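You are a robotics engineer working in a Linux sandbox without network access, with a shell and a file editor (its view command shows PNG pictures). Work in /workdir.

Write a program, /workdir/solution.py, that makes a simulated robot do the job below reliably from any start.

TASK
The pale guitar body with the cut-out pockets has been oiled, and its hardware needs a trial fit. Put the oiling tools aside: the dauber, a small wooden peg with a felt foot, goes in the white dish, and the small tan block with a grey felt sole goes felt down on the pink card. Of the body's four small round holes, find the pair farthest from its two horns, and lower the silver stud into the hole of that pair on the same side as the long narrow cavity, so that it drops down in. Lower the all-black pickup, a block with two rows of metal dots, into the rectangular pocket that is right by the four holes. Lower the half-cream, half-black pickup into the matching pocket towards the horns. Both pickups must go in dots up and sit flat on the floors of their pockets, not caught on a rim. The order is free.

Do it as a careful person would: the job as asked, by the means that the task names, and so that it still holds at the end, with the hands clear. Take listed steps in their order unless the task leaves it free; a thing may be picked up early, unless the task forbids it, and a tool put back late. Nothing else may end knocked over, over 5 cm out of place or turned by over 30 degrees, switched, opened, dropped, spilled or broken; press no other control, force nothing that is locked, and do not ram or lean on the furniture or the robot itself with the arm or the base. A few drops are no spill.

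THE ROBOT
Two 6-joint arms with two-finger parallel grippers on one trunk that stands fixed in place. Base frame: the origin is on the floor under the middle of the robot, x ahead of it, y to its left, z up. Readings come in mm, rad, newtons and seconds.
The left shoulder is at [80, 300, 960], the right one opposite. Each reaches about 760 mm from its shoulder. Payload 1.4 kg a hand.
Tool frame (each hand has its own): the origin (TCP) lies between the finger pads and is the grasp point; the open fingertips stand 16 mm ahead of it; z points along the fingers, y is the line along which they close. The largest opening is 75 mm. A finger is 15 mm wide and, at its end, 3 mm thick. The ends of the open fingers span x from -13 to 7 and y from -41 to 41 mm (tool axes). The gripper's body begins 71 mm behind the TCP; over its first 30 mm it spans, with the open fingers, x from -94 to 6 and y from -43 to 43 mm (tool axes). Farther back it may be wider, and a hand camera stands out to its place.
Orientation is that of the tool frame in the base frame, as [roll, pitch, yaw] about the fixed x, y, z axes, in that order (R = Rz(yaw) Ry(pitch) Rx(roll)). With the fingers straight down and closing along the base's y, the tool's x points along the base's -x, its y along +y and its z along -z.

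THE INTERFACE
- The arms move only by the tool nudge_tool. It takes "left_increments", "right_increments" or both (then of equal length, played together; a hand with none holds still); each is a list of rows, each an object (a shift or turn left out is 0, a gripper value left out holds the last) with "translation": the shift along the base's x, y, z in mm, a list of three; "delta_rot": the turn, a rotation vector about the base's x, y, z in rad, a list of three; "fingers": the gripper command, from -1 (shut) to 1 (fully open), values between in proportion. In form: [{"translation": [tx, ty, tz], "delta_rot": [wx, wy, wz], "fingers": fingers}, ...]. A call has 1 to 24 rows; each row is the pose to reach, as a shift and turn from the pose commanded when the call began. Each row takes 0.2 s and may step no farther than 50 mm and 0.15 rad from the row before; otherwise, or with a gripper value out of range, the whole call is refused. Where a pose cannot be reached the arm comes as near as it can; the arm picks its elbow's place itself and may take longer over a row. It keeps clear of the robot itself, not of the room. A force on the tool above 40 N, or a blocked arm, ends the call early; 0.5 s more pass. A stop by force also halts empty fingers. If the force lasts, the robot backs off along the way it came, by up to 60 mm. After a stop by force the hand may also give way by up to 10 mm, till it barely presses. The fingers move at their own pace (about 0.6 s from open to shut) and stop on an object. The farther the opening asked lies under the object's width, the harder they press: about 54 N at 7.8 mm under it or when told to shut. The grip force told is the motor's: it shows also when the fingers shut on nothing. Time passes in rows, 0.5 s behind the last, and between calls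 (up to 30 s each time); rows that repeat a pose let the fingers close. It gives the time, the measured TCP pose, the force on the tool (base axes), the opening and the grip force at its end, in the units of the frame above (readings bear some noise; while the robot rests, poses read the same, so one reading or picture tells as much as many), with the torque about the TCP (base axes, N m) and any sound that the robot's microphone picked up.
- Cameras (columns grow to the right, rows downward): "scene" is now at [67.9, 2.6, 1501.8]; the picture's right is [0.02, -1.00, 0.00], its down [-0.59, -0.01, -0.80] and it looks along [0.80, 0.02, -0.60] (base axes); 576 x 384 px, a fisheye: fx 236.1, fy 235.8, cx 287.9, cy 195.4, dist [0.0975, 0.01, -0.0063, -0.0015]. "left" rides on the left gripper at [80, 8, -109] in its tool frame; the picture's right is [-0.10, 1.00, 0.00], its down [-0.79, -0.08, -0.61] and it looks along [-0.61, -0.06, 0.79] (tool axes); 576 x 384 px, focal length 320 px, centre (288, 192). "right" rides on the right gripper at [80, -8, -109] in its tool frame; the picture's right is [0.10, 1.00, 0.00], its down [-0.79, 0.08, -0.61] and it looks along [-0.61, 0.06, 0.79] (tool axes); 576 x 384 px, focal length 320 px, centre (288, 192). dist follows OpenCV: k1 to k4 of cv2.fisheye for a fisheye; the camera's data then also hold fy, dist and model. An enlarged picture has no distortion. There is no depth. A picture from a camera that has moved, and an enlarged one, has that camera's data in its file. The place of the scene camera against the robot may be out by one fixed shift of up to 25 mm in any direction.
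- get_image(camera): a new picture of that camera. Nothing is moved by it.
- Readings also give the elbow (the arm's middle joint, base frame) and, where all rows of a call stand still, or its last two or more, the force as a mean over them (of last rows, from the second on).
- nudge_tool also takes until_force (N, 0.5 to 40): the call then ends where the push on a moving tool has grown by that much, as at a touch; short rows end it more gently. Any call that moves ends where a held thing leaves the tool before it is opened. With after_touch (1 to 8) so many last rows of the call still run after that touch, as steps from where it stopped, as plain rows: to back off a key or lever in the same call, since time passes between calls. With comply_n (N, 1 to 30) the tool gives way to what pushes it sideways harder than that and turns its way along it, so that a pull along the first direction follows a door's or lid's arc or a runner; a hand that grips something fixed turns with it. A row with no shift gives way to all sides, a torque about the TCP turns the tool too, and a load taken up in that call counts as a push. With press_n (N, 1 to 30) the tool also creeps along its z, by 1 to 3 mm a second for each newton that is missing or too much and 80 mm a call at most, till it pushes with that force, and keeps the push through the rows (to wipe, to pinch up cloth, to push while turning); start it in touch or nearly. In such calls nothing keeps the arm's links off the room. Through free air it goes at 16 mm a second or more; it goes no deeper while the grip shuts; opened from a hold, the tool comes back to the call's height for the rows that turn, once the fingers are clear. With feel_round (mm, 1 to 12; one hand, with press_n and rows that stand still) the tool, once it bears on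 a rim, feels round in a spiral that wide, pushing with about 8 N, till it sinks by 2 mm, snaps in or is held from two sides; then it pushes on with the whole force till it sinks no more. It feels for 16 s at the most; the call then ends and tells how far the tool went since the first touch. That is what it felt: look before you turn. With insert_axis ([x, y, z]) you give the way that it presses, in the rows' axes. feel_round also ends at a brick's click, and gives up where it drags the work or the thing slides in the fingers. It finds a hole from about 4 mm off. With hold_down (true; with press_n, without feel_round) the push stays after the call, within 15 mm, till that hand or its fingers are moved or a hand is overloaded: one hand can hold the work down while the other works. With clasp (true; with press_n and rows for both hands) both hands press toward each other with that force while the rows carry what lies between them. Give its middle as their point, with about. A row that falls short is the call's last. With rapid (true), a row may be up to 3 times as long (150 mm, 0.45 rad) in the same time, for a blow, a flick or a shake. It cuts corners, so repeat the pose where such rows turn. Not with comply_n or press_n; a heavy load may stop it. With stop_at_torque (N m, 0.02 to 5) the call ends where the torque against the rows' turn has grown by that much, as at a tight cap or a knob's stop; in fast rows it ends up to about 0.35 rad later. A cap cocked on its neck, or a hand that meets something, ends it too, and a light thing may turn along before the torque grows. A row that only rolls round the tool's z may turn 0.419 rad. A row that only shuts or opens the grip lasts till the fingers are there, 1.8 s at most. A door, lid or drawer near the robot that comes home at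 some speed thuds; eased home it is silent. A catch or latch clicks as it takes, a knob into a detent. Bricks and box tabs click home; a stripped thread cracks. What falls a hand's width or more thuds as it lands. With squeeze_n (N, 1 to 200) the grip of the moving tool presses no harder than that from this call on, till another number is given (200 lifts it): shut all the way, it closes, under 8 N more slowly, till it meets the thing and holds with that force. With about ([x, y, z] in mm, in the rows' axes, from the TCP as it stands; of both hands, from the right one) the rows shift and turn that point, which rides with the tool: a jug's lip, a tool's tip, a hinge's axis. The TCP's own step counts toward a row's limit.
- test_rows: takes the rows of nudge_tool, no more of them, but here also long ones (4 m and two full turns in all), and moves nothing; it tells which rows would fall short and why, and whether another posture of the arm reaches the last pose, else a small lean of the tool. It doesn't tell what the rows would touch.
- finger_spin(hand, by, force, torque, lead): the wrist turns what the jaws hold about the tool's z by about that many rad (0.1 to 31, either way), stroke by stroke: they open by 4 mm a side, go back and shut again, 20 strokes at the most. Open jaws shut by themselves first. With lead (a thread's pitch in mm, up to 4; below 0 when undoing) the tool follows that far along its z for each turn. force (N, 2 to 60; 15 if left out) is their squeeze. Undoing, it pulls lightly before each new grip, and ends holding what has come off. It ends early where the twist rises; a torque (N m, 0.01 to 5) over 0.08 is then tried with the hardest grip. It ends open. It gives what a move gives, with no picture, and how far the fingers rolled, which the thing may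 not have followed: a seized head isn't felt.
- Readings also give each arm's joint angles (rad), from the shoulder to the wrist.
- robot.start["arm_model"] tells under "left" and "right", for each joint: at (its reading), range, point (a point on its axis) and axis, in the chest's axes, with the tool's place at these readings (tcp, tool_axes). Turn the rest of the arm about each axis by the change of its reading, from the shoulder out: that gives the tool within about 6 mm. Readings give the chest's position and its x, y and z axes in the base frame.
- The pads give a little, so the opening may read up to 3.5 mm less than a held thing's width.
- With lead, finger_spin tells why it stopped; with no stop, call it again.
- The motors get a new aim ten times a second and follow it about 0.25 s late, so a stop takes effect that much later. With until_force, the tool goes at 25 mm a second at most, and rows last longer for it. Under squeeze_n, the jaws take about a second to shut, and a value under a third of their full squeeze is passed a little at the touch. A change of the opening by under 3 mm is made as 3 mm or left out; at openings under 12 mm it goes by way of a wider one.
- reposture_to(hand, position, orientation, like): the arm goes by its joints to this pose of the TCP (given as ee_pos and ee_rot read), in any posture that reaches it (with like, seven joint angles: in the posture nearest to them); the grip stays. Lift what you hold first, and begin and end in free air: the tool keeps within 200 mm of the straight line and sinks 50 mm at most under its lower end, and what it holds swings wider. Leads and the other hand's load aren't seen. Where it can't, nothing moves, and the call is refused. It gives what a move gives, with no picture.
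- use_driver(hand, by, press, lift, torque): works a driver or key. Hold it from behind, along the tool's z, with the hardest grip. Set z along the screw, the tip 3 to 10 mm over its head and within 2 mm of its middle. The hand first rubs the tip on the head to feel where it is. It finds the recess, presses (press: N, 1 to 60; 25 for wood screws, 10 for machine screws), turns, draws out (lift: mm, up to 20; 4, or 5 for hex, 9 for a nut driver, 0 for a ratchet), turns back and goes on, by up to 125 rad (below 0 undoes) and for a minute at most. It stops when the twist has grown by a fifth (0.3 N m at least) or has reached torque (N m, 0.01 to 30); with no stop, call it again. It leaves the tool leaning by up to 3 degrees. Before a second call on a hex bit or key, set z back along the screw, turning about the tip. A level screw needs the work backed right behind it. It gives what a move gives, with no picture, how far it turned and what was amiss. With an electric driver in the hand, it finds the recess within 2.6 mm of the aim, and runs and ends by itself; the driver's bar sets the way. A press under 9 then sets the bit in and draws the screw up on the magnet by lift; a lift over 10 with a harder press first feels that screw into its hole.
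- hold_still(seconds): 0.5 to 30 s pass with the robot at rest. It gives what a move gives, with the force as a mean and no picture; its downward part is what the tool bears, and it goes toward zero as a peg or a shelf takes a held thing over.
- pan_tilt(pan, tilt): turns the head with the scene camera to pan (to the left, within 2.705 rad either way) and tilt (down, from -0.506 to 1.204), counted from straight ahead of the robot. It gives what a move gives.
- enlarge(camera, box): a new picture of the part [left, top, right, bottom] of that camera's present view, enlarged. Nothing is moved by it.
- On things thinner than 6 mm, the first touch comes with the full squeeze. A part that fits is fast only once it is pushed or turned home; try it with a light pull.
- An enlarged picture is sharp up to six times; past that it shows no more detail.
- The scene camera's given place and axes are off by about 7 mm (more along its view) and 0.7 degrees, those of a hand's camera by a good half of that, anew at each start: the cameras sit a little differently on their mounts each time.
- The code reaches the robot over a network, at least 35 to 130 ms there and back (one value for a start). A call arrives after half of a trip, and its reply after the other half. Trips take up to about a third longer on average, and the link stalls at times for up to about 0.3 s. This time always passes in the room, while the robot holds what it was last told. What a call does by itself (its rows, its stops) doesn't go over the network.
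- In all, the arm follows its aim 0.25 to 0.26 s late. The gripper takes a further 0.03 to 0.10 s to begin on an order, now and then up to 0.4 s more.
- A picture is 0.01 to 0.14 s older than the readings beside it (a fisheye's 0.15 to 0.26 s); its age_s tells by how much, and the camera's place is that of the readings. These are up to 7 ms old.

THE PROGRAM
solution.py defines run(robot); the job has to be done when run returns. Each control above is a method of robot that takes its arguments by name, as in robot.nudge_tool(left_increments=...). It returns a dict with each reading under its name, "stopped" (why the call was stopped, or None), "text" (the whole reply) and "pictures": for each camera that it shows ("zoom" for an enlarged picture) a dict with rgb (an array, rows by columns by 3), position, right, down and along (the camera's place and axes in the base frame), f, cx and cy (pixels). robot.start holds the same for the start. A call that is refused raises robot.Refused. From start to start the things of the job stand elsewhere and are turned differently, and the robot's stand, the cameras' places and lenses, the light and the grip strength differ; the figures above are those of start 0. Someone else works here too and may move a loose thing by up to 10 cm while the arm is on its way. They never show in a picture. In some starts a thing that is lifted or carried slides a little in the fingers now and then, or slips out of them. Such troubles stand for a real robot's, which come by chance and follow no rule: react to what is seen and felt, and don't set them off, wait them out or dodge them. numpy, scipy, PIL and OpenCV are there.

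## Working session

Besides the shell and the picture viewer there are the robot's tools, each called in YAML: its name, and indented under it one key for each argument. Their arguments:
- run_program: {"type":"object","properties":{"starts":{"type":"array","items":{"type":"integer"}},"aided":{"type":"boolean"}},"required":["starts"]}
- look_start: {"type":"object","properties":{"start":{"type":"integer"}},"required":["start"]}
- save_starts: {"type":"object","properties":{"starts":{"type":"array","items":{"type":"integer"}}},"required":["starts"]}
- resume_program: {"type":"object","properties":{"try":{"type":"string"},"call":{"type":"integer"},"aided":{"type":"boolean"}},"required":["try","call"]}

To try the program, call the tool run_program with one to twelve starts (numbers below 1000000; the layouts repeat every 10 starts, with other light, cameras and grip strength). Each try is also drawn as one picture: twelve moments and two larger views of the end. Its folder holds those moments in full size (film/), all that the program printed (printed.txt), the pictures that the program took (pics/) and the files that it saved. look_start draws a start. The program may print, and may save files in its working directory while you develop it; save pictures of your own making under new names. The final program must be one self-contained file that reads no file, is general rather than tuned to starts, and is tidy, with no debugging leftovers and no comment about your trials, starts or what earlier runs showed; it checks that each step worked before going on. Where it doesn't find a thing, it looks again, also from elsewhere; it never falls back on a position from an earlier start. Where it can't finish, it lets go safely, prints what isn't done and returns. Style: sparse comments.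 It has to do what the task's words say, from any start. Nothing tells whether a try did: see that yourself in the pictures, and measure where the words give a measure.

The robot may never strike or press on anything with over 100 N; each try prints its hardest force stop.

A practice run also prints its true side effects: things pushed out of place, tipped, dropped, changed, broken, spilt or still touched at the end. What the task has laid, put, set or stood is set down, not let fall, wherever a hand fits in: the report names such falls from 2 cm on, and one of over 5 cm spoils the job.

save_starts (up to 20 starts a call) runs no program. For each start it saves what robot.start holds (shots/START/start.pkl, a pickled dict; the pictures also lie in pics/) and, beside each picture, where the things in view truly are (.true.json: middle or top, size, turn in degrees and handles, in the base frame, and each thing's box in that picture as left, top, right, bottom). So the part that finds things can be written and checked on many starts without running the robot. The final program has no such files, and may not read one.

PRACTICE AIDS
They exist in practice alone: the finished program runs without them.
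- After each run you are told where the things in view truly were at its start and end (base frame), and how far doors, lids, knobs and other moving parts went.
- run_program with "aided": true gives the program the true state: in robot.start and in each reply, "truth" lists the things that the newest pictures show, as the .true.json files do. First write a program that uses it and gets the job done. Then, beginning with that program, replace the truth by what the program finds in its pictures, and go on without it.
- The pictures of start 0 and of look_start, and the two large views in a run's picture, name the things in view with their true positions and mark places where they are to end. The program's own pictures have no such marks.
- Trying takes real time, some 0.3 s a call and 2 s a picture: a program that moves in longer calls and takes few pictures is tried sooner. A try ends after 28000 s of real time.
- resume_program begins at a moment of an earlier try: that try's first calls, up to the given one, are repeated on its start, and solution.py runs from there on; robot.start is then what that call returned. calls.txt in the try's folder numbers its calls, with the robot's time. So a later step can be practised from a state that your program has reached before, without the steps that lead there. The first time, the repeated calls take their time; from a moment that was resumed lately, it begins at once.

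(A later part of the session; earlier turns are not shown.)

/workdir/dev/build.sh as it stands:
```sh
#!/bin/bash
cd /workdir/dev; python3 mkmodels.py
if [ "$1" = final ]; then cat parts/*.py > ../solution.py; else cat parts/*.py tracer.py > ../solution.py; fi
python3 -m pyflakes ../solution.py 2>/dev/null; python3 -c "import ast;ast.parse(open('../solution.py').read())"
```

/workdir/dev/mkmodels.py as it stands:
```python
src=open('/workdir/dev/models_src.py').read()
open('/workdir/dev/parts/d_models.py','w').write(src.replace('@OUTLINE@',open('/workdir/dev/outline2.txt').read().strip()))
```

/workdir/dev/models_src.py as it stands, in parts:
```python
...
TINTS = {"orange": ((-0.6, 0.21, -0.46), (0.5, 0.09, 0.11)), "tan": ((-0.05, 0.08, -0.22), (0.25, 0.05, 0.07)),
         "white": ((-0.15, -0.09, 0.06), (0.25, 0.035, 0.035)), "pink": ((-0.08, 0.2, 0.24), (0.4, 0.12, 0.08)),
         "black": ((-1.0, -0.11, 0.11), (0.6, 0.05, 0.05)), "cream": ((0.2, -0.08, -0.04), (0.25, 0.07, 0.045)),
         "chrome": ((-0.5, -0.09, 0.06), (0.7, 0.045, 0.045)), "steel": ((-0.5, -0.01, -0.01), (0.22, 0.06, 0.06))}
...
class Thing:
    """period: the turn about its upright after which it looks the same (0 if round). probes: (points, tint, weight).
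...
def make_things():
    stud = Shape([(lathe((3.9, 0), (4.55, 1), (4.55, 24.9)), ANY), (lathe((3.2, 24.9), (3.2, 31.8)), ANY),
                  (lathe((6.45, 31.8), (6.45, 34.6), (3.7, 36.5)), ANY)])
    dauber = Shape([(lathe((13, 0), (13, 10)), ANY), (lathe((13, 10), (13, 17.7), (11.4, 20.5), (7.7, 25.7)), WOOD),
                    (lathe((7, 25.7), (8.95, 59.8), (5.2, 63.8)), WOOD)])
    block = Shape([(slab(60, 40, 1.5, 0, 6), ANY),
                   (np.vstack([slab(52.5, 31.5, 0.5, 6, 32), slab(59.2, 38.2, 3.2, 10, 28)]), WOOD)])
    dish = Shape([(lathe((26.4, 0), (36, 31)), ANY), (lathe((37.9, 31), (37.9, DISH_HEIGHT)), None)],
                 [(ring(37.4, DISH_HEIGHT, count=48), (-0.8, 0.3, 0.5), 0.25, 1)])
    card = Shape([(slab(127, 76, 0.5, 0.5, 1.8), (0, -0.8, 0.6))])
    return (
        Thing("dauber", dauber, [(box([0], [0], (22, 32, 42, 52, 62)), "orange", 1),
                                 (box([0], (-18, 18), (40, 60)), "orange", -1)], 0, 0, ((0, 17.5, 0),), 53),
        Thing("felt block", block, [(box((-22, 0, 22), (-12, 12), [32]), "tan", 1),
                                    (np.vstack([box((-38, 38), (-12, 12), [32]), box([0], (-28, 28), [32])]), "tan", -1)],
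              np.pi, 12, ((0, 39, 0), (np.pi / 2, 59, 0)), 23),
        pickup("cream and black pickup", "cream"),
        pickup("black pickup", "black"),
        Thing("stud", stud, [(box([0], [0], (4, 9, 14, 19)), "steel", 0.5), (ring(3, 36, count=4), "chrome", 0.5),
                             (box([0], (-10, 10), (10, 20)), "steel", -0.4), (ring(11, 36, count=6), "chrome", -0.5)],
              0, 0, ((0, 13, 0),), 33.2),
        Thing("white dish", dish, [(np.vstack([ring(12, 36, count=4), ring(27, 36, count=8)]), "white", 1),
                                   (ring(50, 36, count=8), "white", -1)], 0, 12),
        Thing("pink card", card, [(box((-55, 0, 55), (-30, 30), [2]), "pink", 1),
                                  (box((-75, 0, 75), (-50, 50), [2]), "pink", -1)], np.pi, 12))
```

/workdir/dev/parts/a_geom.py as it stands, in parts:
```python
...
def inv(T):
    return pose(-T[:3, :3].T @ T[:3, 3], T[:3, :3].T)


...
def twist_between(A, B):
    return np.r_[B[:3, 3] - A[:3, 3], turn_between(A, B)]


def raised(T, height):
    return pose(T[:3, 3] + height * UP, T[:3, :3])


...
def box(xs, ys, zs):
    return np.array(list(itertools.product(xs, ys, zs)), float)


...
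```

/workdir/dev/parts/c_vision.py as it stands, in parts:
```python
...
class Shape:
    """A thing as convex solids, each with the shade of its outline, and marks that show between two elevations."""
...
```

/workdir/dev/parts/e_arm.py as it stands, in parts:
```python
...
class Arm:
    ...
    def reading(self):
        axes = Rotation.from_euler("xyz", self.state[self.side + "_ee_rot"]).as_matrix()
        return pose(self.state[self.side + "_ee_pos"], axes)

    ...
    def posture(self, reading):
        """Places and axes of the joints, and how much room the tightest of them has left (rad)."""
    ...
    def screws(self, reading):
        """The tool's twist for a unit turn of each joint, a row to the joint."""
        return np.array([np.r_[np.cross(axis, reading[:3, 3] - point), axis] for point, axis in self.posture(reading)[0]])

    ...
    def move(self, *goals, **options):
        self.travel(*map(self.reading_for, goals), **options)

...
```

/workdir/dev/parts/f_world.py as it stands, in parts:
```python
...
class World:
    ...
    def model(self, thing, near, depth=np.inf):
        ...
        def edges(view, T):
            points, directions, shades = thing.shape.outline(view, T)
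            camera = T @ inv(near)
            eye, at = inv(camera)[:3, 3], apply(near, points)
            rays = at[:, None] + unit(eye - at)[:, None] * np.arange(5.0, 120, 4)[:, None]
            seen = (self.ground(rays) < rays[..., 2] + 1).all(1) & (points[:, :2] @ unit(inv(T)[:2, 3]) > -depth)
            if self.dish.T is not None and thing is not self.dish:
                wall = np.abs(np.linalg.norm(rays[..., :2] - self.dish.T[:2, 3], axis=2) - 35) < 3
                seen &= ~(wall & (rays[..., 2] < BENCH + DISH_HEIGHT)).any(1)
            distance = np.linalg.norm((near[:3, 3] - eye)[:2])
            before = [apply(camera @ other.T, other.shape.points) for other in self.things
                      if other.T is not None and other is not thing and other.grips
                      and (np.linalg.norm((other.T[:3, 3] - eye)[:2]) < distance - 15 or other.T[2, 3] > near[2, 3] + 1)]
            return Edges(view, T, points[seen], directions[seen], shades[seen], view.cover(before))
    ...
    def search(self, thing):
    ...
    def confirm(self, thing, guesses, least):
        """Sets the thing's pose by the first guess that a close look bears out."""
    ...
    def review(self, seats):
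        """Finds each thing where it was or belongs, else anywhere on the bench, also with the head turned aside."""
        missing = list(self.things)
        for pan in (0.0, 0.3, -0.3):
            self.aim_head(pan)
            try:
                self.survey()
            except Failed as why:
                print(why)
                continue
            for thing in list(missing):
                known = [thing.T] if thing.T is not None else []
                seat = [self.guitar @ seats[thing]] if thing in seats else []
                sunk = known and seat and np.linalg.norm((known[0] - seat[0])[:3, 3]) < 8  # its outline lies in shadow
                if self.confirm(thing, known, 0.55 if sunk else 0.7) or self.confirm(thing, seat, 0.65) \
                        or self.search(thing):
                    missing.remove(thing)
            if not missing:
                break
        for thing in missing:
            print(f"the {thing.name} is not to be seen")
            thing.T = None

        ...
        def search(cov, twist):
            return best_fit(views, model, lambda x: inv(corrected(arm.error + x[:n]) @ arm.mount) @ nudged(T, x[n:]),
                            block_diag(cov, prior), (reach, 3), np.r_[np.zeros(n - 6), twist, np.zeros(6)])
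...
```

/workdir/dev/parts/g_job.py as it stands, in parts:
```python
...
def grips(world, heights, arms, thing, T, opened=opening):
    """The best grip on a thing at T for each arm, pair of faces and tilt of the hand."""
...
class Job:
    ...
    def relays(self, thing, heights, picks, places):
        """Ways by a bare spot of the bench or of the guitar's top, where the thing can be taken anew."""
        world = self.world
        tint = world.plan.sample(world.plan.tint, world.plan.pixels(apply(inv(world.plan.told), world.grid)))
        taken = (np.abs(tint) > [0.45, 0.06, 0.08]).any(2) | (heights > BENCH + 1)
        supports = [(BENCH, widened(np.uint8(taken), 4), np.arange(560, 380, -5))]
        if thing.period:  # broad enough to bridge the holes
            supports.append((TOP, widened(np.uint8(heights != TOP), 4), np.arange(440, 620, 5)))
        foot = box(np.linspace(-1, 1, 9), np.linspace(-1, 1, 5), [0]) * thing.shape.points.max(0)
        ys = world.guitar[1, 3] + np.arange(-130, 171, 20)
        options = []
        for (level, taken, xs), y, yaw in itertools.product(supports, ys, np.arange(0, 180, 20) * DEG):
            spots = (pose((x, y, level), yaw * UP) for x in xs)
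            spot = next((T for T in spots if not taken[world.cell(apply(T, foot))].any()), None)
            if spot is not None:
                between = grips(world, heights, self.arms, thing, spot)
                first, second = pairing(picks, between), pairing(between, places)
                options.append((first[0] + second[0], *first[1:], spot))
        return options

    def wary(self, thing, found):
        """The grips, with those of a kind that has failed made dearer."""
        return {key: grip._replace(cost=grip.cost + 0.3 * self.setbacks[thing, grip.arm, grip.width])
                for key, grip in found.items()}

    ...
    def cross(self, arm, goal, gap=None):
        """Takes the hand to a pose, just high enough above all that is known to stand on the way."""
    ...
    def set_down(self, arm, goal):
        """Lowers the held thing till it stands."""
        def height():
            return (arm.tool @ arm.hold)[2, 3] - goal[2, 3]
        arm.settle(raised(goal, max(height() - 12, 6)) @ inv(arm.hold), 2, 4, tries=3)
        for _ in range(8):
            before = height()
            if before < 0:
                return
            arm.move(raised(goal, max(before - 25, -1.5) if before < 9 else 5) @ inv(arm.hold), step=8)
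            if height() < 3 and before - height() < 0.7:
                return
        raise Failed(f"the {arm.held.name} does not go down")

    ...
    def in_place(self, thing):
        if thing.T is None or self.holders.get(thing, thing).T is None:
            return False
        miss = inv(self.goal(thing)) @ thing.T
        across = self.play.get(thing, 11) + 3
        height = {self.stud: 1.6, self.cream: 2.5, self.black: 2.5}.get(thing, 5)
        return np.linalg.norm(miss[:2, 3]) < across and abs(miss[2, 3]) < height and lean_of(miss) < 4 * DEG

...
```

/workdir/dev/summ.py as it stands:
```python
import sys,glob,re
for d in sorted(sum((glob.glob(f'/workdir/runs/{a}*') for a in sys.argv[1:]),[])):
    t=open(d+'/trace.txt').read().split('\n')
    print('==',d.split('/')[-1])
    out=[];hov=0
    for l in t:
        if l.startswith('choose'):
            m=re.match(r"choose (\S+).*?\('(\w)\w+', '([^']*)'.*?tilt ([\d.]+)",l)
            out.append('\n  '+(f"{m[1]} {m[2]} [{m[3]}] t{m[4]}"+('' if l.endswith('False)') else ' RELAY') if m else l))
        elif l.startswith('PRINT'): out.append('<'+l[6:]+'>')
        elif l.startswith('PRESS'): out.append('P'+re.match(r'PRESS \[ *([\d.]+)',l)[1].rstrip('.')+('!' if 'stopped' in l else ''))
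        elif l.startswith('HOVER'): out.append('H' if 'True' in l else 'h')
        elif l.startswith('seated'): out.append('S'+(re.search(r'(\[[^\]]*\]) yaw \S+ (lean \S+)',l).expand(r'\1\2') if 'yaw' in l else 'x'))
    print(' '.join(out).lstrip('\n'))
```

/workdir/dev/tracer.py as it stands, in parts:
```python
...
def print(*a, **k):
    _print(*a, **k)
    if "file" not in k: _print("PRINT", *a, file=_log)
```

```bash
cd /workdir/dev; python3 - <<'E'
p='parts/g_job.py';s=open(p).read()
s=s.replace('''        for _ in range(8):
            before = height()
            if before < 0:
                return
            arm.move(raised(goal, max(before - 25, -1.5) if before < 9 else 5) @ inv(arm.hold), step=8)
            if height() < 3 and before - height() < 0.7:
                return
''','''        stalls = 0
        for _ in range(8):
            before = height()
            if before < 0:
                return
            arm.move(raised(goal, -1.5 if before < 9 else 5) @ inv(arm.hold), step=8)
            stalls = stalls + 1 if before - height() < 0.7 else 0
            if stalls and height() < (3 if stalls == 1 else 14):  # it may have slid down in the fingers unseen
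                return
''')
s=s.replace('''        height = {self.stud: 1.6, self.cream: 2.5, self.black: 2.5}.get(thing, 5)
''','''        height = 1.6 if thing is self.stud else 5
''')
open(p,'w').write(s)
p='parts/f_world.py';s=open(p).read()
s=s.replace('''                if self.confirm(thing, known, 0.55 if sunk else 0.7) or self.confirm(thing, seat, 0.65) \\
                        or self.search(thing):
''','''                least = 0.55 if sunk else 0.7
                if self.confirm(thing, known, least) or self.confirm(thing, seat, 0.65) or self.search(thing):
''')
open(p,'w').write(s)
E
./build.sh final; awk 'length>120{print FILENAME": "FNR": "length": "$0}' parts/*.py
```

```text
parts/d_models.py: 116: 122:                                     (np.vstack([box((-38, 38), (-12, 12), [32]), box([0], (-28, 28), [32])]), "tan", -1)],
parts/e_arm.py: 84: 122:         upper = np.arctan2((wrist - shoulder) @ out, wrist[2] - shoulder[2]) - bend * self.FORE / (self.UPPER + self.FORE)
parts/e_arm.py: 96: 122:         return np.array([np.r_[np.cross(axis, reading[:3, 3] - point), axis] for point, axis in self.posture(reading)[0]])
parts/e_arm.py: 170: 122:             slack = np.clip(slack + 4 * np.linalg.lstsq(screws.T, twist_between(before, T), rcond=1e-6)[0], -limit, limit)
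parts/f_world.py: 60: 121:                       and (np.linalg.norm((other.T[:3, 3] - eye)[:2]) < distance - 15 or other.T[2, 3] > near[2, 3] + 1)]
parts/f_world.py: 152: 126:         likeness = {tint: np.exp(-0.5 * (((plan.tint - np.float32(TINTS[tint][0])) / np.float32(TINTS[tint][1])) ** 2).sum(2))
parts/g_job.py: 105: 121:         if self.started(thing):  # taken by the rim of its head, it can go all the way with the fingers clear of the wood
parts/g_job.py: 115: 121:             places = grips(world, heights - 4 * (thing in self.seats), self.arms, thing, turned, lambda width: width + 8)
```

```bash
cd /workdir/dev; python3 - <<'E'
def sub(p,*pairs):
    s=open(p).read()
    for a,b in pairs:
        assert a in s,a
        s=s.replace(a,b)
    open(p,'w').write(s)
sub('models_src.py',('''        Thing("felt block", block, [(box((-22, 0, 22), (-12, 12), [32]), "tan", 1),
                                    (np.vstack([box((-38, 38), (-12, 12), [32]), box([0], (-28, 28), [32])]), "tan", -1)],
''','''        Thing("felt block", block, [(box((-22, 0, 22), (-12, 12), [32]), "tan", 1), (round_block, "tan", -1)],
'''),('''    dish = Shape(''','''    round_block = np.vstack([box((-38, 38), (-12, 12), [32]), box([0], (-28, 28), [32])])
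    dish = Shape('''))
sub('parts/e_arm.py',('''        upper = np.arctan2((wrist - shoulder) @ out, wrist[2] - shoulder[2]) - bend * self.FORE / (self.UPPER + self.FORE)
''','''        slant = np.arctan2((wrist - shoulder) @ out, wrist[2] - shoulder[2])
        upper = slant - bend * self.FORE / (self.UPPER + self.FORE)
'''),('''        return np.array([np.r_[np.cross(axis, reading[:3, 3] - point), axis] for point, axis in self.posture(reading)[0]])
''','''        joints, _ = self.posture(reading)
        return np.array([np.r_[np.cross(axis, reading[:3, 3] - point), axis] for point, axis in joints])
'''),('''            slack = np.clip(slack + 4 * np.linalg.lstsq(screws.T, twist_between(before, T), rcond=1e-6)[0], -limit, limit)
''','''            turns = np.linalg.lstsq(screws.T, twist_between(before, T), rcond=1e-6)[0]
            slack = np.clip(slack + 4 * turns, -limit, limit)
'''))
sub('parts/f_world.py',('''            distance = np.linalg.norm((near[:3, 3] - eye)[:2])
''','''            nearer = np.linalg.norm((near[:3, 3] - eye)[:2]) - 15
'''),("< distance - 15 or","< nearer or"),('''        likeness = {tint: np.exp(-0.5 * (((plan.tint - np.float32(TINTS[tint][0])) / np.float32(TINTS[tint][1])) ** 2).sum(2))
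                    for _, tint, _ in thing.probes}
''','''        tints = {tint: np.float32(TINTS[tint]) for _, tint, _ in thing.probes}
        likeness = {tint: np.exp(-0.5 * (((plan.tint - mean) / sigma) ** 2).sum(2))
                    for tint, (mean, sigma) in tints.items()}
'''))
sub('parts/g_job.py',("# taken by the rim of its head, it can go all the way with the fingers clear of the wood","# held by its head's rim, it goes all the way with the fingers clear of the wood"),
('''        options = []
        for degrees in''','''        eased = heights - 4 * (thing in self.seats)
        options = []
        for degrees in'''),('''            places = grips(world, heights - 4 * (thing in self.seats), self.arms, thing, turned, lambda width: width + 8)
            places = self.wary(thing, places)
''','''            places = self.wary(thing, grips(world, eased, self.arms, thing, turned, lambda width: width + 8))
'''),('''    except Failed as why:
        print(why)
    undone''','''    except (Failed, robot.Refused) as why:
        print(why)
    undone'''))
E
./build.sh; awk 'length>120{print FILENAME": "FNR": "length": "$0}' parts/*.py
```

```text
(no output)
```

run_program:
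  starts: [58,59,61,62,63,64,65,66]

```text
start 58: the program ran to its end; ended at 406 s after 319 calls; force stops 0; side effects: none; picture: runs/041_start58/film.png
truly, at the start (base frame, mm): bridge stud middle [550.0, -200.0, 918.0], turned -90.0 degrees; lower tailpiece hole top [522.0, 78.0, 916.0], turned -15.0 degrees; felt oil dauber middle [564.0, -113.0, 943.0], turned -90.0 degrees; felt waxing block middle [530.0, 190.0, 958.0], turned -90.0 degrees; build card middle [447.0, 302.0, 901.0], turned 76.0 degrees; black pickup middle [559.0, 351.0, 910.0], turned 31.0 degrees; bridge pickup pocket top [563.0, -5.0, 924.0], turned -90.0 degrees; cream striped pickup middle [460.0, -220.0, 910.0], turned -90.0 degrees; neck pickup pocket top [564.0, -103.0, 924.0], turned -90.0 degrees; hardware drawer middle [600.0, -360.0, 740.0], slid to 0.0 (shut 0.0, open 360.0); tool drawer middle [600.0, 420.0, 740.0], slid to 0.0 (shut 0.0, open 360.0); guitar body middle [569.0, -6.0, 921.0], turned -90.0 degrees; drilled stud holder middle [705.0, -350.0, 911.0], turned -108.0 degrees; clamp drawer middle [600.0, 30.0, 740.0], slid to 0.0 (shut 0.0, open 360.0)
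truly, at the end (base frame, mm): bridge stud middle [522.0, 78.0, 934.0], turned -62.0 degrees; lower tailpiece hole top [522.0, 78.0, 916.0], turned -15.0 degrees; felt oil dauber middle [586.0, -450.0, 936.0], turned -126.0 degrees; white oil dish middle [584.0, -450.0, 918.0], turned 3.0 degrees; felt waxing block middle [448.0, 302.0, 918.0], turned -104.0 degrees; build card middle [448.0, 302.0, 901.0], turned 76.0 degrees; black pickup middle [564.0, -3.0, 934.0], turned 90.0 degrees; bridge pickup pocket top [563.0, -5.0, 924.0], turned -90.0 degrees; cream striped pickup middle [568.0, -103.0, 934.0], turned -89.0 degrees; neck pickup pocket top [564.0, -103.0, 924.0], turned -90.0 degrees; wooden mallet middle [712.0, 555.0, 930.0], turned 88.0 degrees
truly, parts that move: hardware drawer slides from 0 (shut) to 360 (open) mm: 0 at the start, 0 to 0 on the way, 0 at the end; tool drawer slides from 0 (shut) to 360 (open) mm: 0 at the start, 0 to 0 on the way, 0 at the end; clamp drawer slides from 0 (shut) to 360 (open) mm: 0 at the start, 0 to 0 on the way, 0 at the end; maple board middle fret slides from 0 (shut) to 2 (open) mm: 0 at the start, 0 to 0 on the way, 0 at the end; rosewood board middle fret slides from 0 (shut) to 2 (open) mm: 0 at the start, 0 to 0 on the way, 0 at the end; bench scale tare button slides from 0 (shut) to 2 (open) mm: -0 at the start, -0 to -0 on the way, -0 at the end
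Everything is in place.

start 59: the program ran to its end; ended at 461 s after 384 calls; force stops 0; side effects: none; picture: runs/041_start59/film.png
truly, at the start (base frame, mm): bridge stud middle [550.0, -250.0, 918.0], turned -90.0 degrees; lower tailpiece hole top [522.0, 28.0, 916.0], turned -15.0 degrees; felt oil dauber middle [564.0, -163.0, 943.0], turned -90.0 degrees; white oil dish middle [547.0, -370.0, 918.0], turned -52.0 degrees; felt waxing block middle [530.0, 140.0, 958.0], turned -90.0 degrees; build card middle [447.0, 485.0, 901.0], turned -134.0 degrees; black pickup middle [469.0, 287.0, 910.0], turned -159.0 degrees; bridge pickup pocket top [563.0, -55.0, 924.0], turned -90.0 degrees; cream striped pickup middle [460.0, -270.0, 910.0], turned -90.0 degrees; neck pickup pocket top [564.0, -153.0, 924.0], turned -90.0 degrees; tool drawer middle [600.0, 370.0, 740.0], slid to 0.0 (shut 0.0, open 360.0); hardware drawer middle [600.0, -410.0, 740.0], slid to 0.0 (shut 0.0, open 360.0); guitar body middle [569.0, -56.0, 921.0], turned -90.0 degrees; drilled stud holder middle [705.0, -400.0, 911.0], turned -108.0 degrees; clamp drawer middle [600.0, -20.0, 740.0], slid to 0.0 (shut 0.0, open 360.0)
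truly, at the end (base frame, mm): bridge stud middle [522.0, 28.0, 934.0], turned -62.0 degrees; lower tailpiece hole top [522.0, 28.0, 916.0], turned -15.0 degrees; felt oil dauber middle [549.0, -370.0, 936.0], turned -114.0 degrees; white oil dish middle [547.0, -370.0, 918.0], turned -52.0 degrees; felt waxing block middle [448.0, 484.0, 918.0], turned -134.0 degrees; build card middle [447.0, 485.0, 901.0], turned -134.0 degrees; black pickup middle [563.0, -57.0, 934.0], turned -89.0 degrees; bridge pickup pocket top [563.0, -55.0, 924.0], turned -90.0 degrees; cream striped pickup middle [566.0, -153.0, 934.0], turned -89.0 degrees; neck pickup pocket top [564.0, -153.0, 924.0], turned -90.0 degrees
truly, parts that move: tool drawer slides from 0 (shut) to 360 (open) mm: 0 at the start, 0 to 0 on the way, 0 at the end; hardware drawer slides from 0 (shut) to 360 (open) mm: 0 at the start, 0 to 0 on the way, 0 at the end; clamp drawer slides from 0 (shut) to 360 (open) mm: 0 at the start, 0 to 0 on the way, 0 at the end; maple board middle fret slides from 0 (shut) to 2 (open) mm: 0 at the start, 0 to 0 on the way, 0 at the end; rosewood board middle fret slides from 0 (shut) to 2 (open) mm: 0 at the start, 0 to 0 on the way, 0 at the end; bench scale tare button slides from 0 (shut) to 2 (open) mm: -0 at the start, -0 to -0 on the way, -0 at the end
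Everything is in place.

start 61: the program ran to its end; ended at 439 s after 368 calls; force stops 0; side effects: none; picture: runs/041_start61/film.png
truly, at the start (base frame, mm): lower tailpiece hole top [522.0, 28.0, 916.0], turned -15.0 degrees; felt oil dauber middle [564.0, -163.0, 943.0], turned -90.0 degrees; felt waxing block middle [530.0, 140.0, 958.0], turned -90.0 degrees; build card middle [460.0, 447.0, 901.0], turned 138.0 degrees; black pickup middle [567.0, 328.0, 910.0], turned -121.0 degrees; bridge pickup pocket top [563.0, -55.0, 924.0], turned -90.0 degrees; cream striped pickup middle [460.0, -270.0, 910.0], turned -90.0 degrees; neck pickup pocket top [564.0, -153.0, 924.0], turned -90.0 degrees; tool drawer middle [600.0, 370.0, 740.0], slid to 0.0 (shut 0.0, open 360.0); hardware drawer middle [600.0, -410.0, 740.0], slid to 0.0 (shut 0.0, open 360.0); guitar body middle [569.0, -56.0, 921.0], turned -90.0 degrees; drilled stud holder middle [705.0, -400.0, 911.0], turned -108.0 degrees; clamp drawer middle [600.0, -20.0, 740.0], slid to 0.0 (shut 0.0, open 360.0)
truly, at the end (base frame, mm): bridge stud middle [522.0, 28.0, 934.0], turned -64.0 degrees; lower tailpiece hole top [522.0, 28.0, 916.0], turned -15.0 degrees; felt oil dauber middle [503.0, -419.0, 936.0], turned -120.0 degrees; white oil dish middle [501.0, -419.0, 918.0], turned 48.0 degrees; felt waxing block middle [461.0, 448.0, 918.0], turned -42.0 degrees; build card middle [460.0, 447.0, 901.0], turned 138.0 degrees; black pickup middle [564.0, -57.0, 934.0], turned -88.0 degrees; bridge pickup pocket top [563.0, -55.0, 924.0], turned -90.0 degrees; cream striped pickup middle [567.0, -153.0, 934.0], turned -88.0 degrees; neck pickup pocket top [564.0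, -153.0, 924.0], turned -90.0 degrees
truly, parts that move: tool drawer slides from 0 (shut) to 360 (open) mm: 0 at the start, 0 to 0 on the way, 0 at the end; hardware drawer slides from 0 (shut) to 360 (open) mm: 0 at the start, 0 to 0 on the way, 0 at the end; clamp drawer slides from 0 (shut) to 360 (open) mm: 0 at the start, 0 to 0 on the way, 0 at the end; maple board middle fret slides from 0 (shut) to 2 (open) mm: 0 at the start, 0 to 0 on the way, 0 at the end; rosewood board middle fret slides from 0 (shut) to 2 (open) mm: 0 at the start, 0 to 0 on the way, 0 at the end; bench scale tare button slides from 0 (shut) to 2 (open) mm: -0 at the start, -0 to -0 on the way, -0 at the end
Everything is in place.

start 62: the program ran to its end; ended at 818 s after 559 calls; force stops 0; side effects: none; picture: runs/041_start62/film.png
truly, at the start (base frame, mm): bridge stud middle [550.0, -250.0, 918.0], turned -90.0 degrees; lower tailpiece hole top [522.0, 28.0, 916.0], turned -15.0 degrees; felt oil dauber middle [564.0, -163.0, 943.0], turned -90.0 degrees; felt waxing block middle [530.0, 140.0, 958.0], turned -90.0 degrees; build card middle [542.0, 436.0, 901.0], turned -59.0 degrees; black pickup middle [474.0, 311.0, 910.0], turned -49.0 degrees; bridge pickup pocket top [563.0, -55.0, 924.0], turned -90.0 degrees; cream striped pickup middle [460.0, -270.0, 910.0], turned -90.0 degrees; neck pickup pocket top [564.0, -153.0, 924.0], turned -90.0 degrees; tool drawer middle [600.0, 370.0, 740.0], slid to 0.0 (shut 0.0, open 360.0); hardware drawer middle [600.0, -410.0, 740.0], slid to 0.0 (shut 0.0, open 360.0); guitar body middle [569.0, -56.0, 921.0], turned -90.0 degrees; drilled stud holder middle [705.0, -400.0, 911.0], turned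 -108.0 degrees; clamp drawer middle [600.0, -20.0, 740.0], slid to 0.0 (shut 0.0, open 360.0)
truly, at the end (base frame, mm): bridge stud middle [522.0, 28.0, 934.0], turned -67.0 degrees; lower tailpiece hole top [522.0, 28.0, 916.0], turned -15.0 degrees; felt oil dauber middle [537.0, -420.0, 936.0], turned -116.0 degrees; white oil dish middle [538.0, -420.0, 918.0], turned -34.0 degrees; felt waxing block middle [541.0, 437.0, 918.0], turned -59.0 degrees; build card middle [542.0, 436.0, 901.0], turned -59.0 degrees; black pickup middle [562.0, -56.0, 934.0], turned -87.0 degrees; bridge pickup pocket top [563.0, -55.0, 924.0], turned -90.0 degrees; cream striped pickup middle [566.0, -156.0, 934.0], turned -88.0 degrees; neck pickup pocket top [564.0, -153.0, 924.0], turned -90.0 degrees; wooden mallet middle [712.0, 505.0, 930.0], turned 88.0 degrees
truly, parts that move: tool drawer slides from 0 (shut) to 360 (open) mm: 0 at the start, 0 to 0 on the way, 0 at the end; hardware drawer slides from 0 (shut) to 360 (open) mm: 0 at the start, 0 to 0 on the way, 0 at the end; clamp drawer slides from 0 (shut) to 360 (open) mm: 0 at the start, 0 to 0 on the way, 0 at the end; maple board middle fret slides from 0 (shut) to 2 (open) mm: 0 at the start, 0 to 0 on the way, 0 at the end; rosewood board middle fret slides from 0 (shut) to 2 (open) mm: 0 at the start, 0 to 0 on the way, 0 at the end; bench scale tare button slides from 0 (shut) to 2 (open) mm: -0 at the start, -0 to -0 on the way, -0 at the end
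the stud does not go into its hole
Everything is in place.

start 63: the program ran to its end; ended at 460 s after 407 calls; force stops 0; side effects: none; picture: runs/041_start63/film.png
truly, at the start (base frame, mm): bridge stud middle [600.0, -200.0, 918.0], turned -90.0 degrees; lower tailpiece hole top [572.0, 78.0, 916.0], turned -15.0 degrees; felt oil dauber middle [614.0, -113.0, 943.0], turned -90.0 degrees; white oil dish middle [636.0, -332.0, 918.0], turned 49.0 degrees; felt waxing block middle [580.0, 190.0, 958.0], turned -90.0 degrees; build card middle [488.0, 367.0, 901.0], turned -72.0 degrees; bridge pickup pocket top [613.0, -5.0, 924.0], turned -90.0 degrees; cream striped pickup middle [510.0, -220.0, 910.0], turned -90.0 degrees; neck pickup pocket top [614.0, -103.0, 924.0], turned -90.0 degrees; hardware drawer middle [650.0, -360.0, 740.0], slid to 0.0 (shut 0.0, open 360.0); tool drawer middle [650.0, 420.0, 740.0], slid to 0.0 (shut 0.0, open 360.0); guitar body middle [619.0, -6.0, 921.0], turned -90.0 degrees; drilled stud holder middle [755.0, -350.0, 911.0], turned -108.0 degrees; clamp drawer middle [650.0, 30.0, 740.0], slid to 0.0 (shut 0.0, open 360.0)
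truly, at the end (base frame, mm): bridge stud middle [572.0, 78.0, 934.0], turned -65.0 degrees; lower tailpiece hole top [572.0, 78.0, 916.0], turned -15.0 degrees; felt oil dauber middle [639.0, -333.0, 936.0], turned -110.0 degrees; white oil dish middle [636.0, -332.0, 918.0], turned 49.0 degrees; felt waxing block middle [489.0, 367.0, 918.0], turned -73.0 degrees; build card middle [489.0, 367.0, 901.0], turned -72.0 degrees; black pickup middle [614.0, -3.0, 934.0], turned 91.0 degrees; bridge pickup pocket top [613.0, -5.0, 924.0], turned -90.0 degrees; cream striped pickup middle [618.0, -103.0, 934.0], turned -89.0 degrees; neck pickup pocket top [614.0, -103.0, 924.0], turned -90.0 degrees
truly, parts that move: hardware drawer slides from 0 (shut) to 360 (open) mm: 0 at the start, 0 to 0 on the way, 0 at the end; tool drawer slides from 0 (shut) to 360 (open) mm: 0 at the start, 0 to 0 on the way, 0 at the end; clamp drawer slides from 0 (shut) to 360 (open) mm: 0 at the start, 0 to 0 on the way, 0 at the end; maple board middle fret slides from 0 (shut) to 2 (open) mm: 0 at the start, 0 to 0 on the way, 0 at the end; rosewood board middle fret slides from 0 (shut) to 2 (open) mm: 0 at the start, 0 to 0 on the way, 0 at the end; bench scale tare button slides from 0 (shut) to 2 (open) mm: -0 at the start, -0 to -0 on the way, -0 at the end
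the right arm was stopped: stopped in row 4 (right hand): the held thing left the tool; the commanded pose is now the measured one
the cream and black pickup slipped out of the fingers
Everything is in place.

start 64: the program ran to its end; ended at 486 s after 459 calls; force stops 0; side effects: none; picture: runs/041_start64/film.png
truly, at the start (base frame, mm): lower tailpiece hole top [572.0, 78.0, 916.0], turned -15.0 degrees; felt oil dauber middle [614.0, -113.0, 943.0], turned -90.0 degrees; felt waxing block middle [580.0, 190.0, 958.0], turned -90.0 degrees; build card middle [502.0, 415.0, 901.0], turned 172.0 degrees; black pickup middle [593.0, 260.0, 910.0], turned 95.0 degrees; bridge pickup pocket top [613.0, -5.0, 924.0], turned -90.0 degrees; cream striped pickup middle [510.0, -220.0, 910.0], turned -90.0 degrees; neck pickup pocket top [614.0, -103.0, 924.0], turned -90.0 degrees; hardware drawer middle [650.0, -360.0, 740.0], slid to 0.0 (shut 0.0, open 360.0); tool drawer middle [650.0, 420.0, 740.0], slid to 0.0 (shut 0.0, open 360.0); guitar body middle [619.0, -6.0, 921.0], turned -90.0 degrees; drilled stud holder middle [755.0, -350.0, 911.0], turned -108.0 degrees; clamp drawer middle [650.0, 30.0, 740.0], slid to 0.0 (shut 0.0, open 360.0)
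truly, at the end (base frame, mm): bridge stud middle [572.0, 78.0, 934.0], turned -64.0 degrees; lower tailpiece hole top [572.0, 78.0, 916.0], turned -15.0 degrees; felt oil dauber middle [602.0, -400.0, 936.0], turned -119.0 degrees; white oil dish middle [599.0, -400.0, 918.0], turned 128.0 degrees; felt waxing block middle [501.0, 416.0, 918.0], turned -7.0 degrees; build card middle [502.0, 415.0, 901.0], turned 172.0 degrees; black pickup middle [611.0, -7.0, 934.0], turned 91.0 degrees; bridge pickup pocket top [613.0, -5.0, 924.0], turned -90.0 degrees; cream striped pickup middle [510.0, -220.0, 910.0], turned -90.0 degrees; neck pickup pocket top [614.0, -103.0, 924.0], turned -90.0 degrees
truly, parts that move: hardware drawer slides from 0 (shut) to 360 (open) mm: 0 at the start, 0 to 0 on the way, 0 at the end; tool drawer slides from 0 (shut) to 360 (open) mm: 0 at the start, 0 to 0 on the way, 0 at the end; clamp drawer slides from 0 (shut) to 360 (open) mm: 0 at the start, 0 to 0 on the way, 0 at the end; maple board middle fret slides from 0 (shut) to 2 (open) mm: 0 at the start, 0 to 0 on the way, 0 at the end; bench scale tare button slides from 0 (shut) to 2 (open) mm: -0 at the start, -0 to -0 on the way, -0 at the end
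the cream and black pickup is not to be seen
the cream and black pickup is not to be seen
the cream and black pickup is not to be seen
the cream and black pickup is not to be seen
the cream and black pickup is not to be seen
the cream and black pickup is not to be seen
the cream and black pickup is not to be seen
the cream and black pickup is not to be seen
the cream and black pickup is not to be seen
Not in place: cream and black pickup

start 65: the program ran to its end; ended at 419 s after 340 calls; force stops 0; side effects: none; picture: runs/041_start65/film.png
truly, at the start (base frame, mm): bridge stud middle [550.0, -250.0, 918.0], turned -90.0 degrees; lower tailpiece hole top [522.0, 28.0, 916.0], turned -15.0 degrees; felt oil dauber middle [564.0, -163.0, 943.0], turned -90.0 degrees; white oil dish middle [591.0, -431.0, 918.0], turned -80.0 degrees; felt waxing block middle [530.0, 140.0, 958.0], turned -90.0 degrees; build card middle [439.0, 428.0, 901.0], turned 177.0 degrees; black pickup middle [468.0, 315.0, 910.0], turned 127.0 degrees; bridge pickup pocket top [563.0, -55.0, 924.0], turned -90.0 degrees; cream striped pickup middle [460.0, -270.0, 910.0], turned -90.0 degrees; neck pickup pocket top [564.0, -153.0, 924.0], turned -90.0 degrees; tool drawer middle [600.0, 370.0, 740.0], slid to 0.0 (shut 0.0, open 360.0); hardware drawer middle [600.0, -410.0, 740.0], slid to 0.0 (shut 0.0, open 360.0); guitar body middle [569.0, -56.0, 921.0], turned -90.0 degrees; drilled stud holder middle [705.0, -400.0, 911.0], turned -108.0 degrees; clamp drawer middle [600.0, -20.0, 740.0], slid to 0.0 (shut 0.0, open 360.0)
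truly, at the end (base frame, mm): bridge stud middle [522.0, 28.0, 935.0], turned -61.0 degrees; lower tailpiece hole top [522.0, 28.0, 916.0], turned -15.0 degrees; felt oil dauber middle [593.0, -432.0, 936.0], turned -118.0 degrees; white oil dish middle [591.0, -431.0, 918.0], turned -79.0 degrees; felt waxing block middle [438.0, 429.0, 918.0], turned -3.0 degrees; build card middle [439.0, 428.0, 901.0], turned 177.0 degrees; black pickup middle [564.0, -56.0, 934.0], turned 92.0 degrees; bridge pickup pocket top [563.0, -55.0, 924.0], turned -90.0 degrees; cream striped pickup middle [565.0, -156.0, 934.0], turned -89.0 degrees; neck pickup pocket top [564.0, -153.0, 924.0], turned -90.0 degrees
truly, parts that move: tool drawer slides from 0 (shut) to 360 (open) mm: 0 at the start, 0 to 0 on the way, 0 at the end; hardware drawer slides from 0 (shut) to 360 (open) mm: 0 at the start, 0 to 0 on the way, 0 at the end; clamp drawer slides from 0 (shut) to 360 (open) mm: 0 at the start, 0 to 0 on the way, 0 at the end; maple board middle fret slides from 0 (shut) to 2 (open) mm: 0 at the start, 0 to 0 on the way, 0 at the end; bench scale tare button slides from 0 (shut) to 2 (open) mm: -0 at the start, -0 to -0 on the way, -0 at the end
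the black pickup is not where it was
Everything is in place.

start 66: the program ran to its end; ended at 452 s after 376 calls; force stops 0; side effects: none; picture: runs/041_start66/film.png
truly, at the start (base frame, mm): lower tailpiece hole top [572.0, -22.0, 916.0], turned -15.0 degrees; felt oil dauber middle [614.0, -213.0, 943.0], turned -90.0 degrees; felt waxing block middle [580.0, 90.0, 958.0], turned -90.0 degrees; build card middle [633.0, 349.0, 901.0], turned 88.0 degrees; black pickup middle [686.0, 230.0, 910.0], turned -19.0 degrees; bridge pickup pocket top [613.0, -105.0, 924.0], turned -90.0 degrees; neck pickup pocket top [614.0, -203.0, 924.0], turned -90.0 degrees; tool drawer middle [650.0, 320.0, 740.0], slid to 0.0 (shut 0.0, open 360.0); hardware drawer middle [650.0, -460.0, 740.0], slid to 0.0 (shut 0.0, open 360.0); guitar body middle [619.0, -106.0, 921.0], turned -90.0 degrees; clamp drawer middle [650.0, -70.0, 740.0], slid to 0.0 (shut 0.0, open 360.0); drilled stud holder middle [755.0, -450.0, 911.0], turned -108.0 degrees; wooden mallet middle [762.0, 455.0, 930.0], turned 88.0 degrees
truly, at the end (base frame, mm): lower tailpiece hole top [572.0, -22.0, 916.0], turned -15.0 degrees; felt oil dauber middle [637.0, -383.0, 936.0], turned -107.0 degrees; white oil dish middle [636.0, -383.0, 918.0], turned -77.0 degrees; felt waxing block middle [635.0, 348.0, 918.0], turned -92.0 degrees; build card middle [633.0, 349.0, 901.0], turned 88.0 degrees; black pickup middle [614.0, -105.0, 934.0], turned -89.0 degrees; bridge pickup pocket top [613.0, -105.0, 924.0], turned -90.0 degrees; cream striped pickup middle [617.0, -204.0, 934.0], turned -88.0 degrees; neck pickup pocket top [614.0, -203.0, 924.0], turned -90.0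 degrees
truly, parts that move: tool drawer slides from 0 (shut) to 360 (open) mm: 0 at the start, 0 to 0 on the way, 0 at the end; hardware drawer slides from 0 (shut) to 360 (open) mm: 0 at the start, 0 to 0 on the way, 0 at the end; clamp drawer slides from 0 (shut) to 360 (open) mm: 0 at the start, 0 to 0 on the way, 0 at the end; maple board middle fret slides from 0 (shut) to 2 (open) mm: 0 at the start, 0 to 0 on the way, 0 at the end; rosewood board middle fret slides from 0 (shut) to 2 (open) mm: 0 at the start, 0 to 0 on the way, 0 at the end; bench scale tare button slides from 0 (shut) to 2 (open) mm: -0 at the start, -0 to -0 on the way, -0 at the end
the felt block is not where it was
Everything is in place.
```

```bash
cd /workdir; python3 dev/summ.py 041; grep -n "inspect cream\|survey" runs/041_start64/trace.txt | head -20 | cut -c1-200; ls runs/041_start64/pics | head -30
```

```text
== 041_start58
  dauber r [0.0 0.0] t35.0 
  felt l [0.0 0.0] t30.0 
  cream r [0.0 0.1] t35.0 H S[ -4.1 -96.1 -16.4]lean 0.7 
  black l [0.7 0.4] t45.0 H S[ -9.    5.1 -15. ]lean 1.1 
  stud r [0.1 0.2] t45.0 H P8 H P8 P11 
  stud l [0.0 0.0] t30.0 P10 P12 S[-46.9  85.2 -25. ]lean 0.3 <Everything is in place.>
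== 041_start59
  dauber r [0.0 0.0] t30.0 
  felt l [0.0 0.6] t30.0 
  cream r [0.0 0.0] t30.0 H S[ -6.3 -96.6 -16.4]lean 0.7 
  black l [0.5 0.3] t30.0 RELAY 
  black r [0.1 0.1] t40.0 H S[ -6.4   0.6 -17.7]lean 1.0 
  stud r [0.1 0.1] t40.0 H P8 H P8 P11 
  stud l [0.0 0.0] t35.0 P10 P12 S[-47.1  85.9 -24.7]lean 0.4 <Everything is in place.>
== 041_start61
  dauber r [0.0 0.0] t30.0 
  felt l [0.0 0.1] t30.0 
  cream r [0.0 0.0] t30.0 H S[ -4.7 -96.6 -16.4]lean 0.7 
  black l [0.1 0.3] t30.0 RELAY 
  black r [0.1 0.1] t40.0 H S[ -5.3  -0.3 -17.2]lean 0.8 
  stud r [0.1 0.1] t40.0 H P8 H P8 P11 
  stud l [0.0 0.0] t37.5 P10 P12 S[-47.5  85.9 -24.7]lean 0.7 <Everything is in place.>
== 041_start62
  dauber r [0.0 0.0] t30.0 
  felt l [0.0 0.0] t30.0 
  cream r [0.0 0.0] t30.0 H S[ -5.7 -99.5 -16.4]lean 0.7 
  black l [0.5 0.8] t52.5 H S[ -5.    0.7 -18.1]lean 0.7 
  stud r [0.1 0.1] t40.0 H P8 H P8 H P8 H P8 H P8 H P8 <the stud does not go into its hole> 
  stud r [0.4 0.4] t40.0 H P8 H P8 H P8 H P8 H P8 P11 
  stud l [0.0 0.0] t32.5 P10 P12 P12 P13 P13 S[-47.6  85.3 -24.6]lean 0.3 <Everything is in place.>
== 041_start63
  dauber r [0.1 0.1] t45.0 
  felt l [0.0 0.0] t32.5 
  cream r [0.2 0.2] t47.5 <the right arm was stopped: stopped in row 4 (right hand): the held thing left the tool; the commanded pose is now the measured one> <the cream and black pickup slipped out of the fingers> 
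  cream r [0.7 0.5] t47.5 H S[ -4.8 -95.6 -16.5]lean 0.7 
  black l [0.6 0.7] t52.5 H S[ -6.    3.  -16.6]lean 1.4 
  stud r [0.4 0.5] t55.0 H P8 P11! 
  stud l [0.0 0.0] t37.5 P10 P12 P12 P13 P13 P14 S[-46.3  84.6 -24.4]lean 0.7 
  stud l [0.7 0.0] t35.0 P10 P12 S[-46.8  84.8 -25.7]lean 0.8 <Everything is in place.>
== 041_start64
<the cream and black pickup is not to be seen> 
  dauber r [0.1 0.1] t42.5 <the cream and black pickup is not to be seen> 
  felt l [0.1 0.6] t35.0 <the cream and black pickup is not to be seen> <the cream and black pickup is not to be seen> <the cream and black pickup is not to be seen> 
  black l [0.0 0.2] t32.5 RELAY <the cream and black pickup is not to be seen> 
  black r [0.5 0.5] t55.0 H S[ -8.2  -0.4 -16.8]lean 0.8 <the cream and black pickup is not to be seen> 
  stud r [0.3 0.3] t52.5 H P8 P11! <the cream and black pickup is not to be seen> 
  stud l [0.1 0.0] t42.5 P10 P12 S[-46.5  85.  -25.4]lean 0.4 <the cream and black pickup is not to be seen> <Not in place: cream and black pickup>
== 041_start65
  dauber r [0.0 0.0] t35.0 
  felt l [0.0 0.6] t32.5 
  cream r [0.0 0.0] t30.0 H S[ -6.8 -98.8 -16.4]lean 0.7 
  black l [0.1 0.2] t30.0 RELAY <the black pickup is not where it was> 
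  black r [1.3 0.7] t52.5 H S[ -5.7   0.6 -17.5]lean 0.6 
  stud r [0.1 0.1] t40.0 H P8 P11 
  stud l [0.0 0.0] t37.5 P10 P12 P12 P13 S[-45.6  84.3 -24.9]lean 0.4 <Everything is in place.>
== 041_start66
  dauber r [0.1 0.1] t40.0 
  felt l [0.1 0.1] t40.0 <the felt block is not where it was> 
  felt l [0.5 0.4] t42.5 
  cream r [0.0 0.0] t35.0 H S[ -4.7 -97.5 -16.5]lean 0.6 
  black l [0.7 0.7] t47.5 RELAY 
  black r [0.2 0.2] t45.0 H S[ -6.    2.1 -17.1]lean 0.8 
  stud r [0.1 0.1] t42.5 H P8 P11 
  stud r [0.1 0.0] t42.5 P10 P12 P12 S[-46.1  84.9 -25.4]lean 0.2 <Everything is in place.>
5:survey #1 share 0.98 hits 1375 moved(cam) [ 1.9 -0.4 -5.1] [ 0.2 -1.3 -0.3] [623.9  -4.2 942. ] 
8:inspect cream and black pickup #4 share 0.17 hits 44 moved(cam) [-0.6 -2.2  2.1] [ 0. -1. -1.] [ -1.1 -96.7 -18. ] yaw 1.8 lean 0.0
15:survey #11 share 1.00 hits 1353 moved(cam) [-0.8  1.5 -3.3] [ 0.1 -0.5  0.5] [623.9  -4.2 942. ] 
16:inspect cream and black pickup #12 share 0.24 hits 59 moved(cam) [-0.3 -1.9  1.8] [ 0.  -0.5 -0.6] [ -1.8 -96.2 -18. ] yaw 1.2 lean 0.0
17:survey #13 share 1.00 hits 1337 moved(cam) [ 4.2 -3.1 -6.5] [ 0.1 -0.6  0.6] [623.9  -4.2 942. ] 
18:inspect cream and black pickup #14 share 0.18 hits 54 moved(cam) [ 0.2  5.3 -5.1] [ 0.  -0.1 -0.1] [-11.3 -95.1 -18. ] yaw 0.5 lean 0.0
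70:survey #24 share 1.00 hits 1381 moved(cam) [ 0.1 -0.1 -0. ] [ 0. -0. -0.] [623.9  -4.3 942. ] 
73:inspect cream and black pickup #27 share 0.17 hits 46 moved(cam) [-0.3 -3.7  3.6] [ 0.  -1.1 -1.1] [  1. -97. -18.] yaw 1.9 lean 0.0
78:survey #32 share 1.00 hits 1385 moved(cam) [-0. -0.  0.] [0. 0. 0.] [623.9  -4.2 942. ] 
79:inspect cream and black pickup #33 share 0.17 hits 42 moved(cam) [ 7.5 -2.1  2.1] [-0.   0.8  0.8] [   0.7 -103.6  -18. ] yaw -0.8 lean 0.0
80:survey #34 share 1.00 hits 1376 moved(cam) [ 0.   0.1 -0.1] [ 0. -0. -0.] [623.8  -4.2 942. ] 
81:inspect cream and black pickup #35 share 0.22 hits 60 moved(cam) [-2.6 -3.4  3.2] [ 0.  -0.5 -0.5] [  1.  -96.2 -18. ] yaw 1.2 lean 0.0
115:survey #43 share 1.00 hits 1409 moved(cam) [ 0. -0.  0.] [0. 0. 0.] [623.9  -4.2 942. ] 
118:inspect cream and black pickup #46 share 0.18 hits 47 moved(cam) [-0.2 -3.7  3.6] [ 0.  -0.5 -0.5] [  1.  -97.1 -18. ] yaw 1.1 lean 0.0
123:survey #51 share 1.00 hits 1413 moved(cam) [-0.  -0.   0.1] [-0.  0.  0.] [623.9  -4.2 942. ] 
124:inspect cream and black pickup #52 share 0.18 hits 44 moved(cam) [ 7.  -2.1  2.1] [-0.   1.2  1.3] [   0.6 -103.1  -18. ] yaw -1.3 lean 0.0
125:survey #53 share 1.00 hits 1405 moved(cam) [ 0.1  0.  -0. ] [ 0. -0. -0.] [623.9  -4.3 942. ] 
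126:inspect cream and black pickup #54 share 0.20 hits 56 moved(cam) [-2.5 -3.4  3.2] [ 0.  -0.6 -0.7] [  1.1 -96.3 -18. ] yaw 1.3 lean 0.0
128:survey #55 share 1.00 hits 1409 moved(cam) [-0.1  0.  -0. ] [-0. -0. -0.] [623.8  -4.2 942. ] 
131:inspect cream and black pickup #58 share 0.17 hits 44 moved(cam) [-0.2 -3.7  3.6] [ 0.  -0.7 -0.7] [  1.  -97.1 -18. ] yaw 1.4 lean 0.0
000_left.json
000_left.png
000_right.json
000_right.png
000_scene.json
000_scene.png
008_scene.json
008_scene.png
009_zoom.json
009_zoom.png
010_zoom.json
010_zoom.png
011_zoom.json
011_zoom.png
012_zoom.json
012_zoom.png
013_zoom.json
013_zoom.png
014_zoom.json
014_zoom.png
015_zoom.json
015_zoom.png
016_zoom.json
016_zoom.png
018_zoom.json
018_zoom.png
019_zoom.json
019_zoom.png
020_zoom.json
020_zoom.png
```

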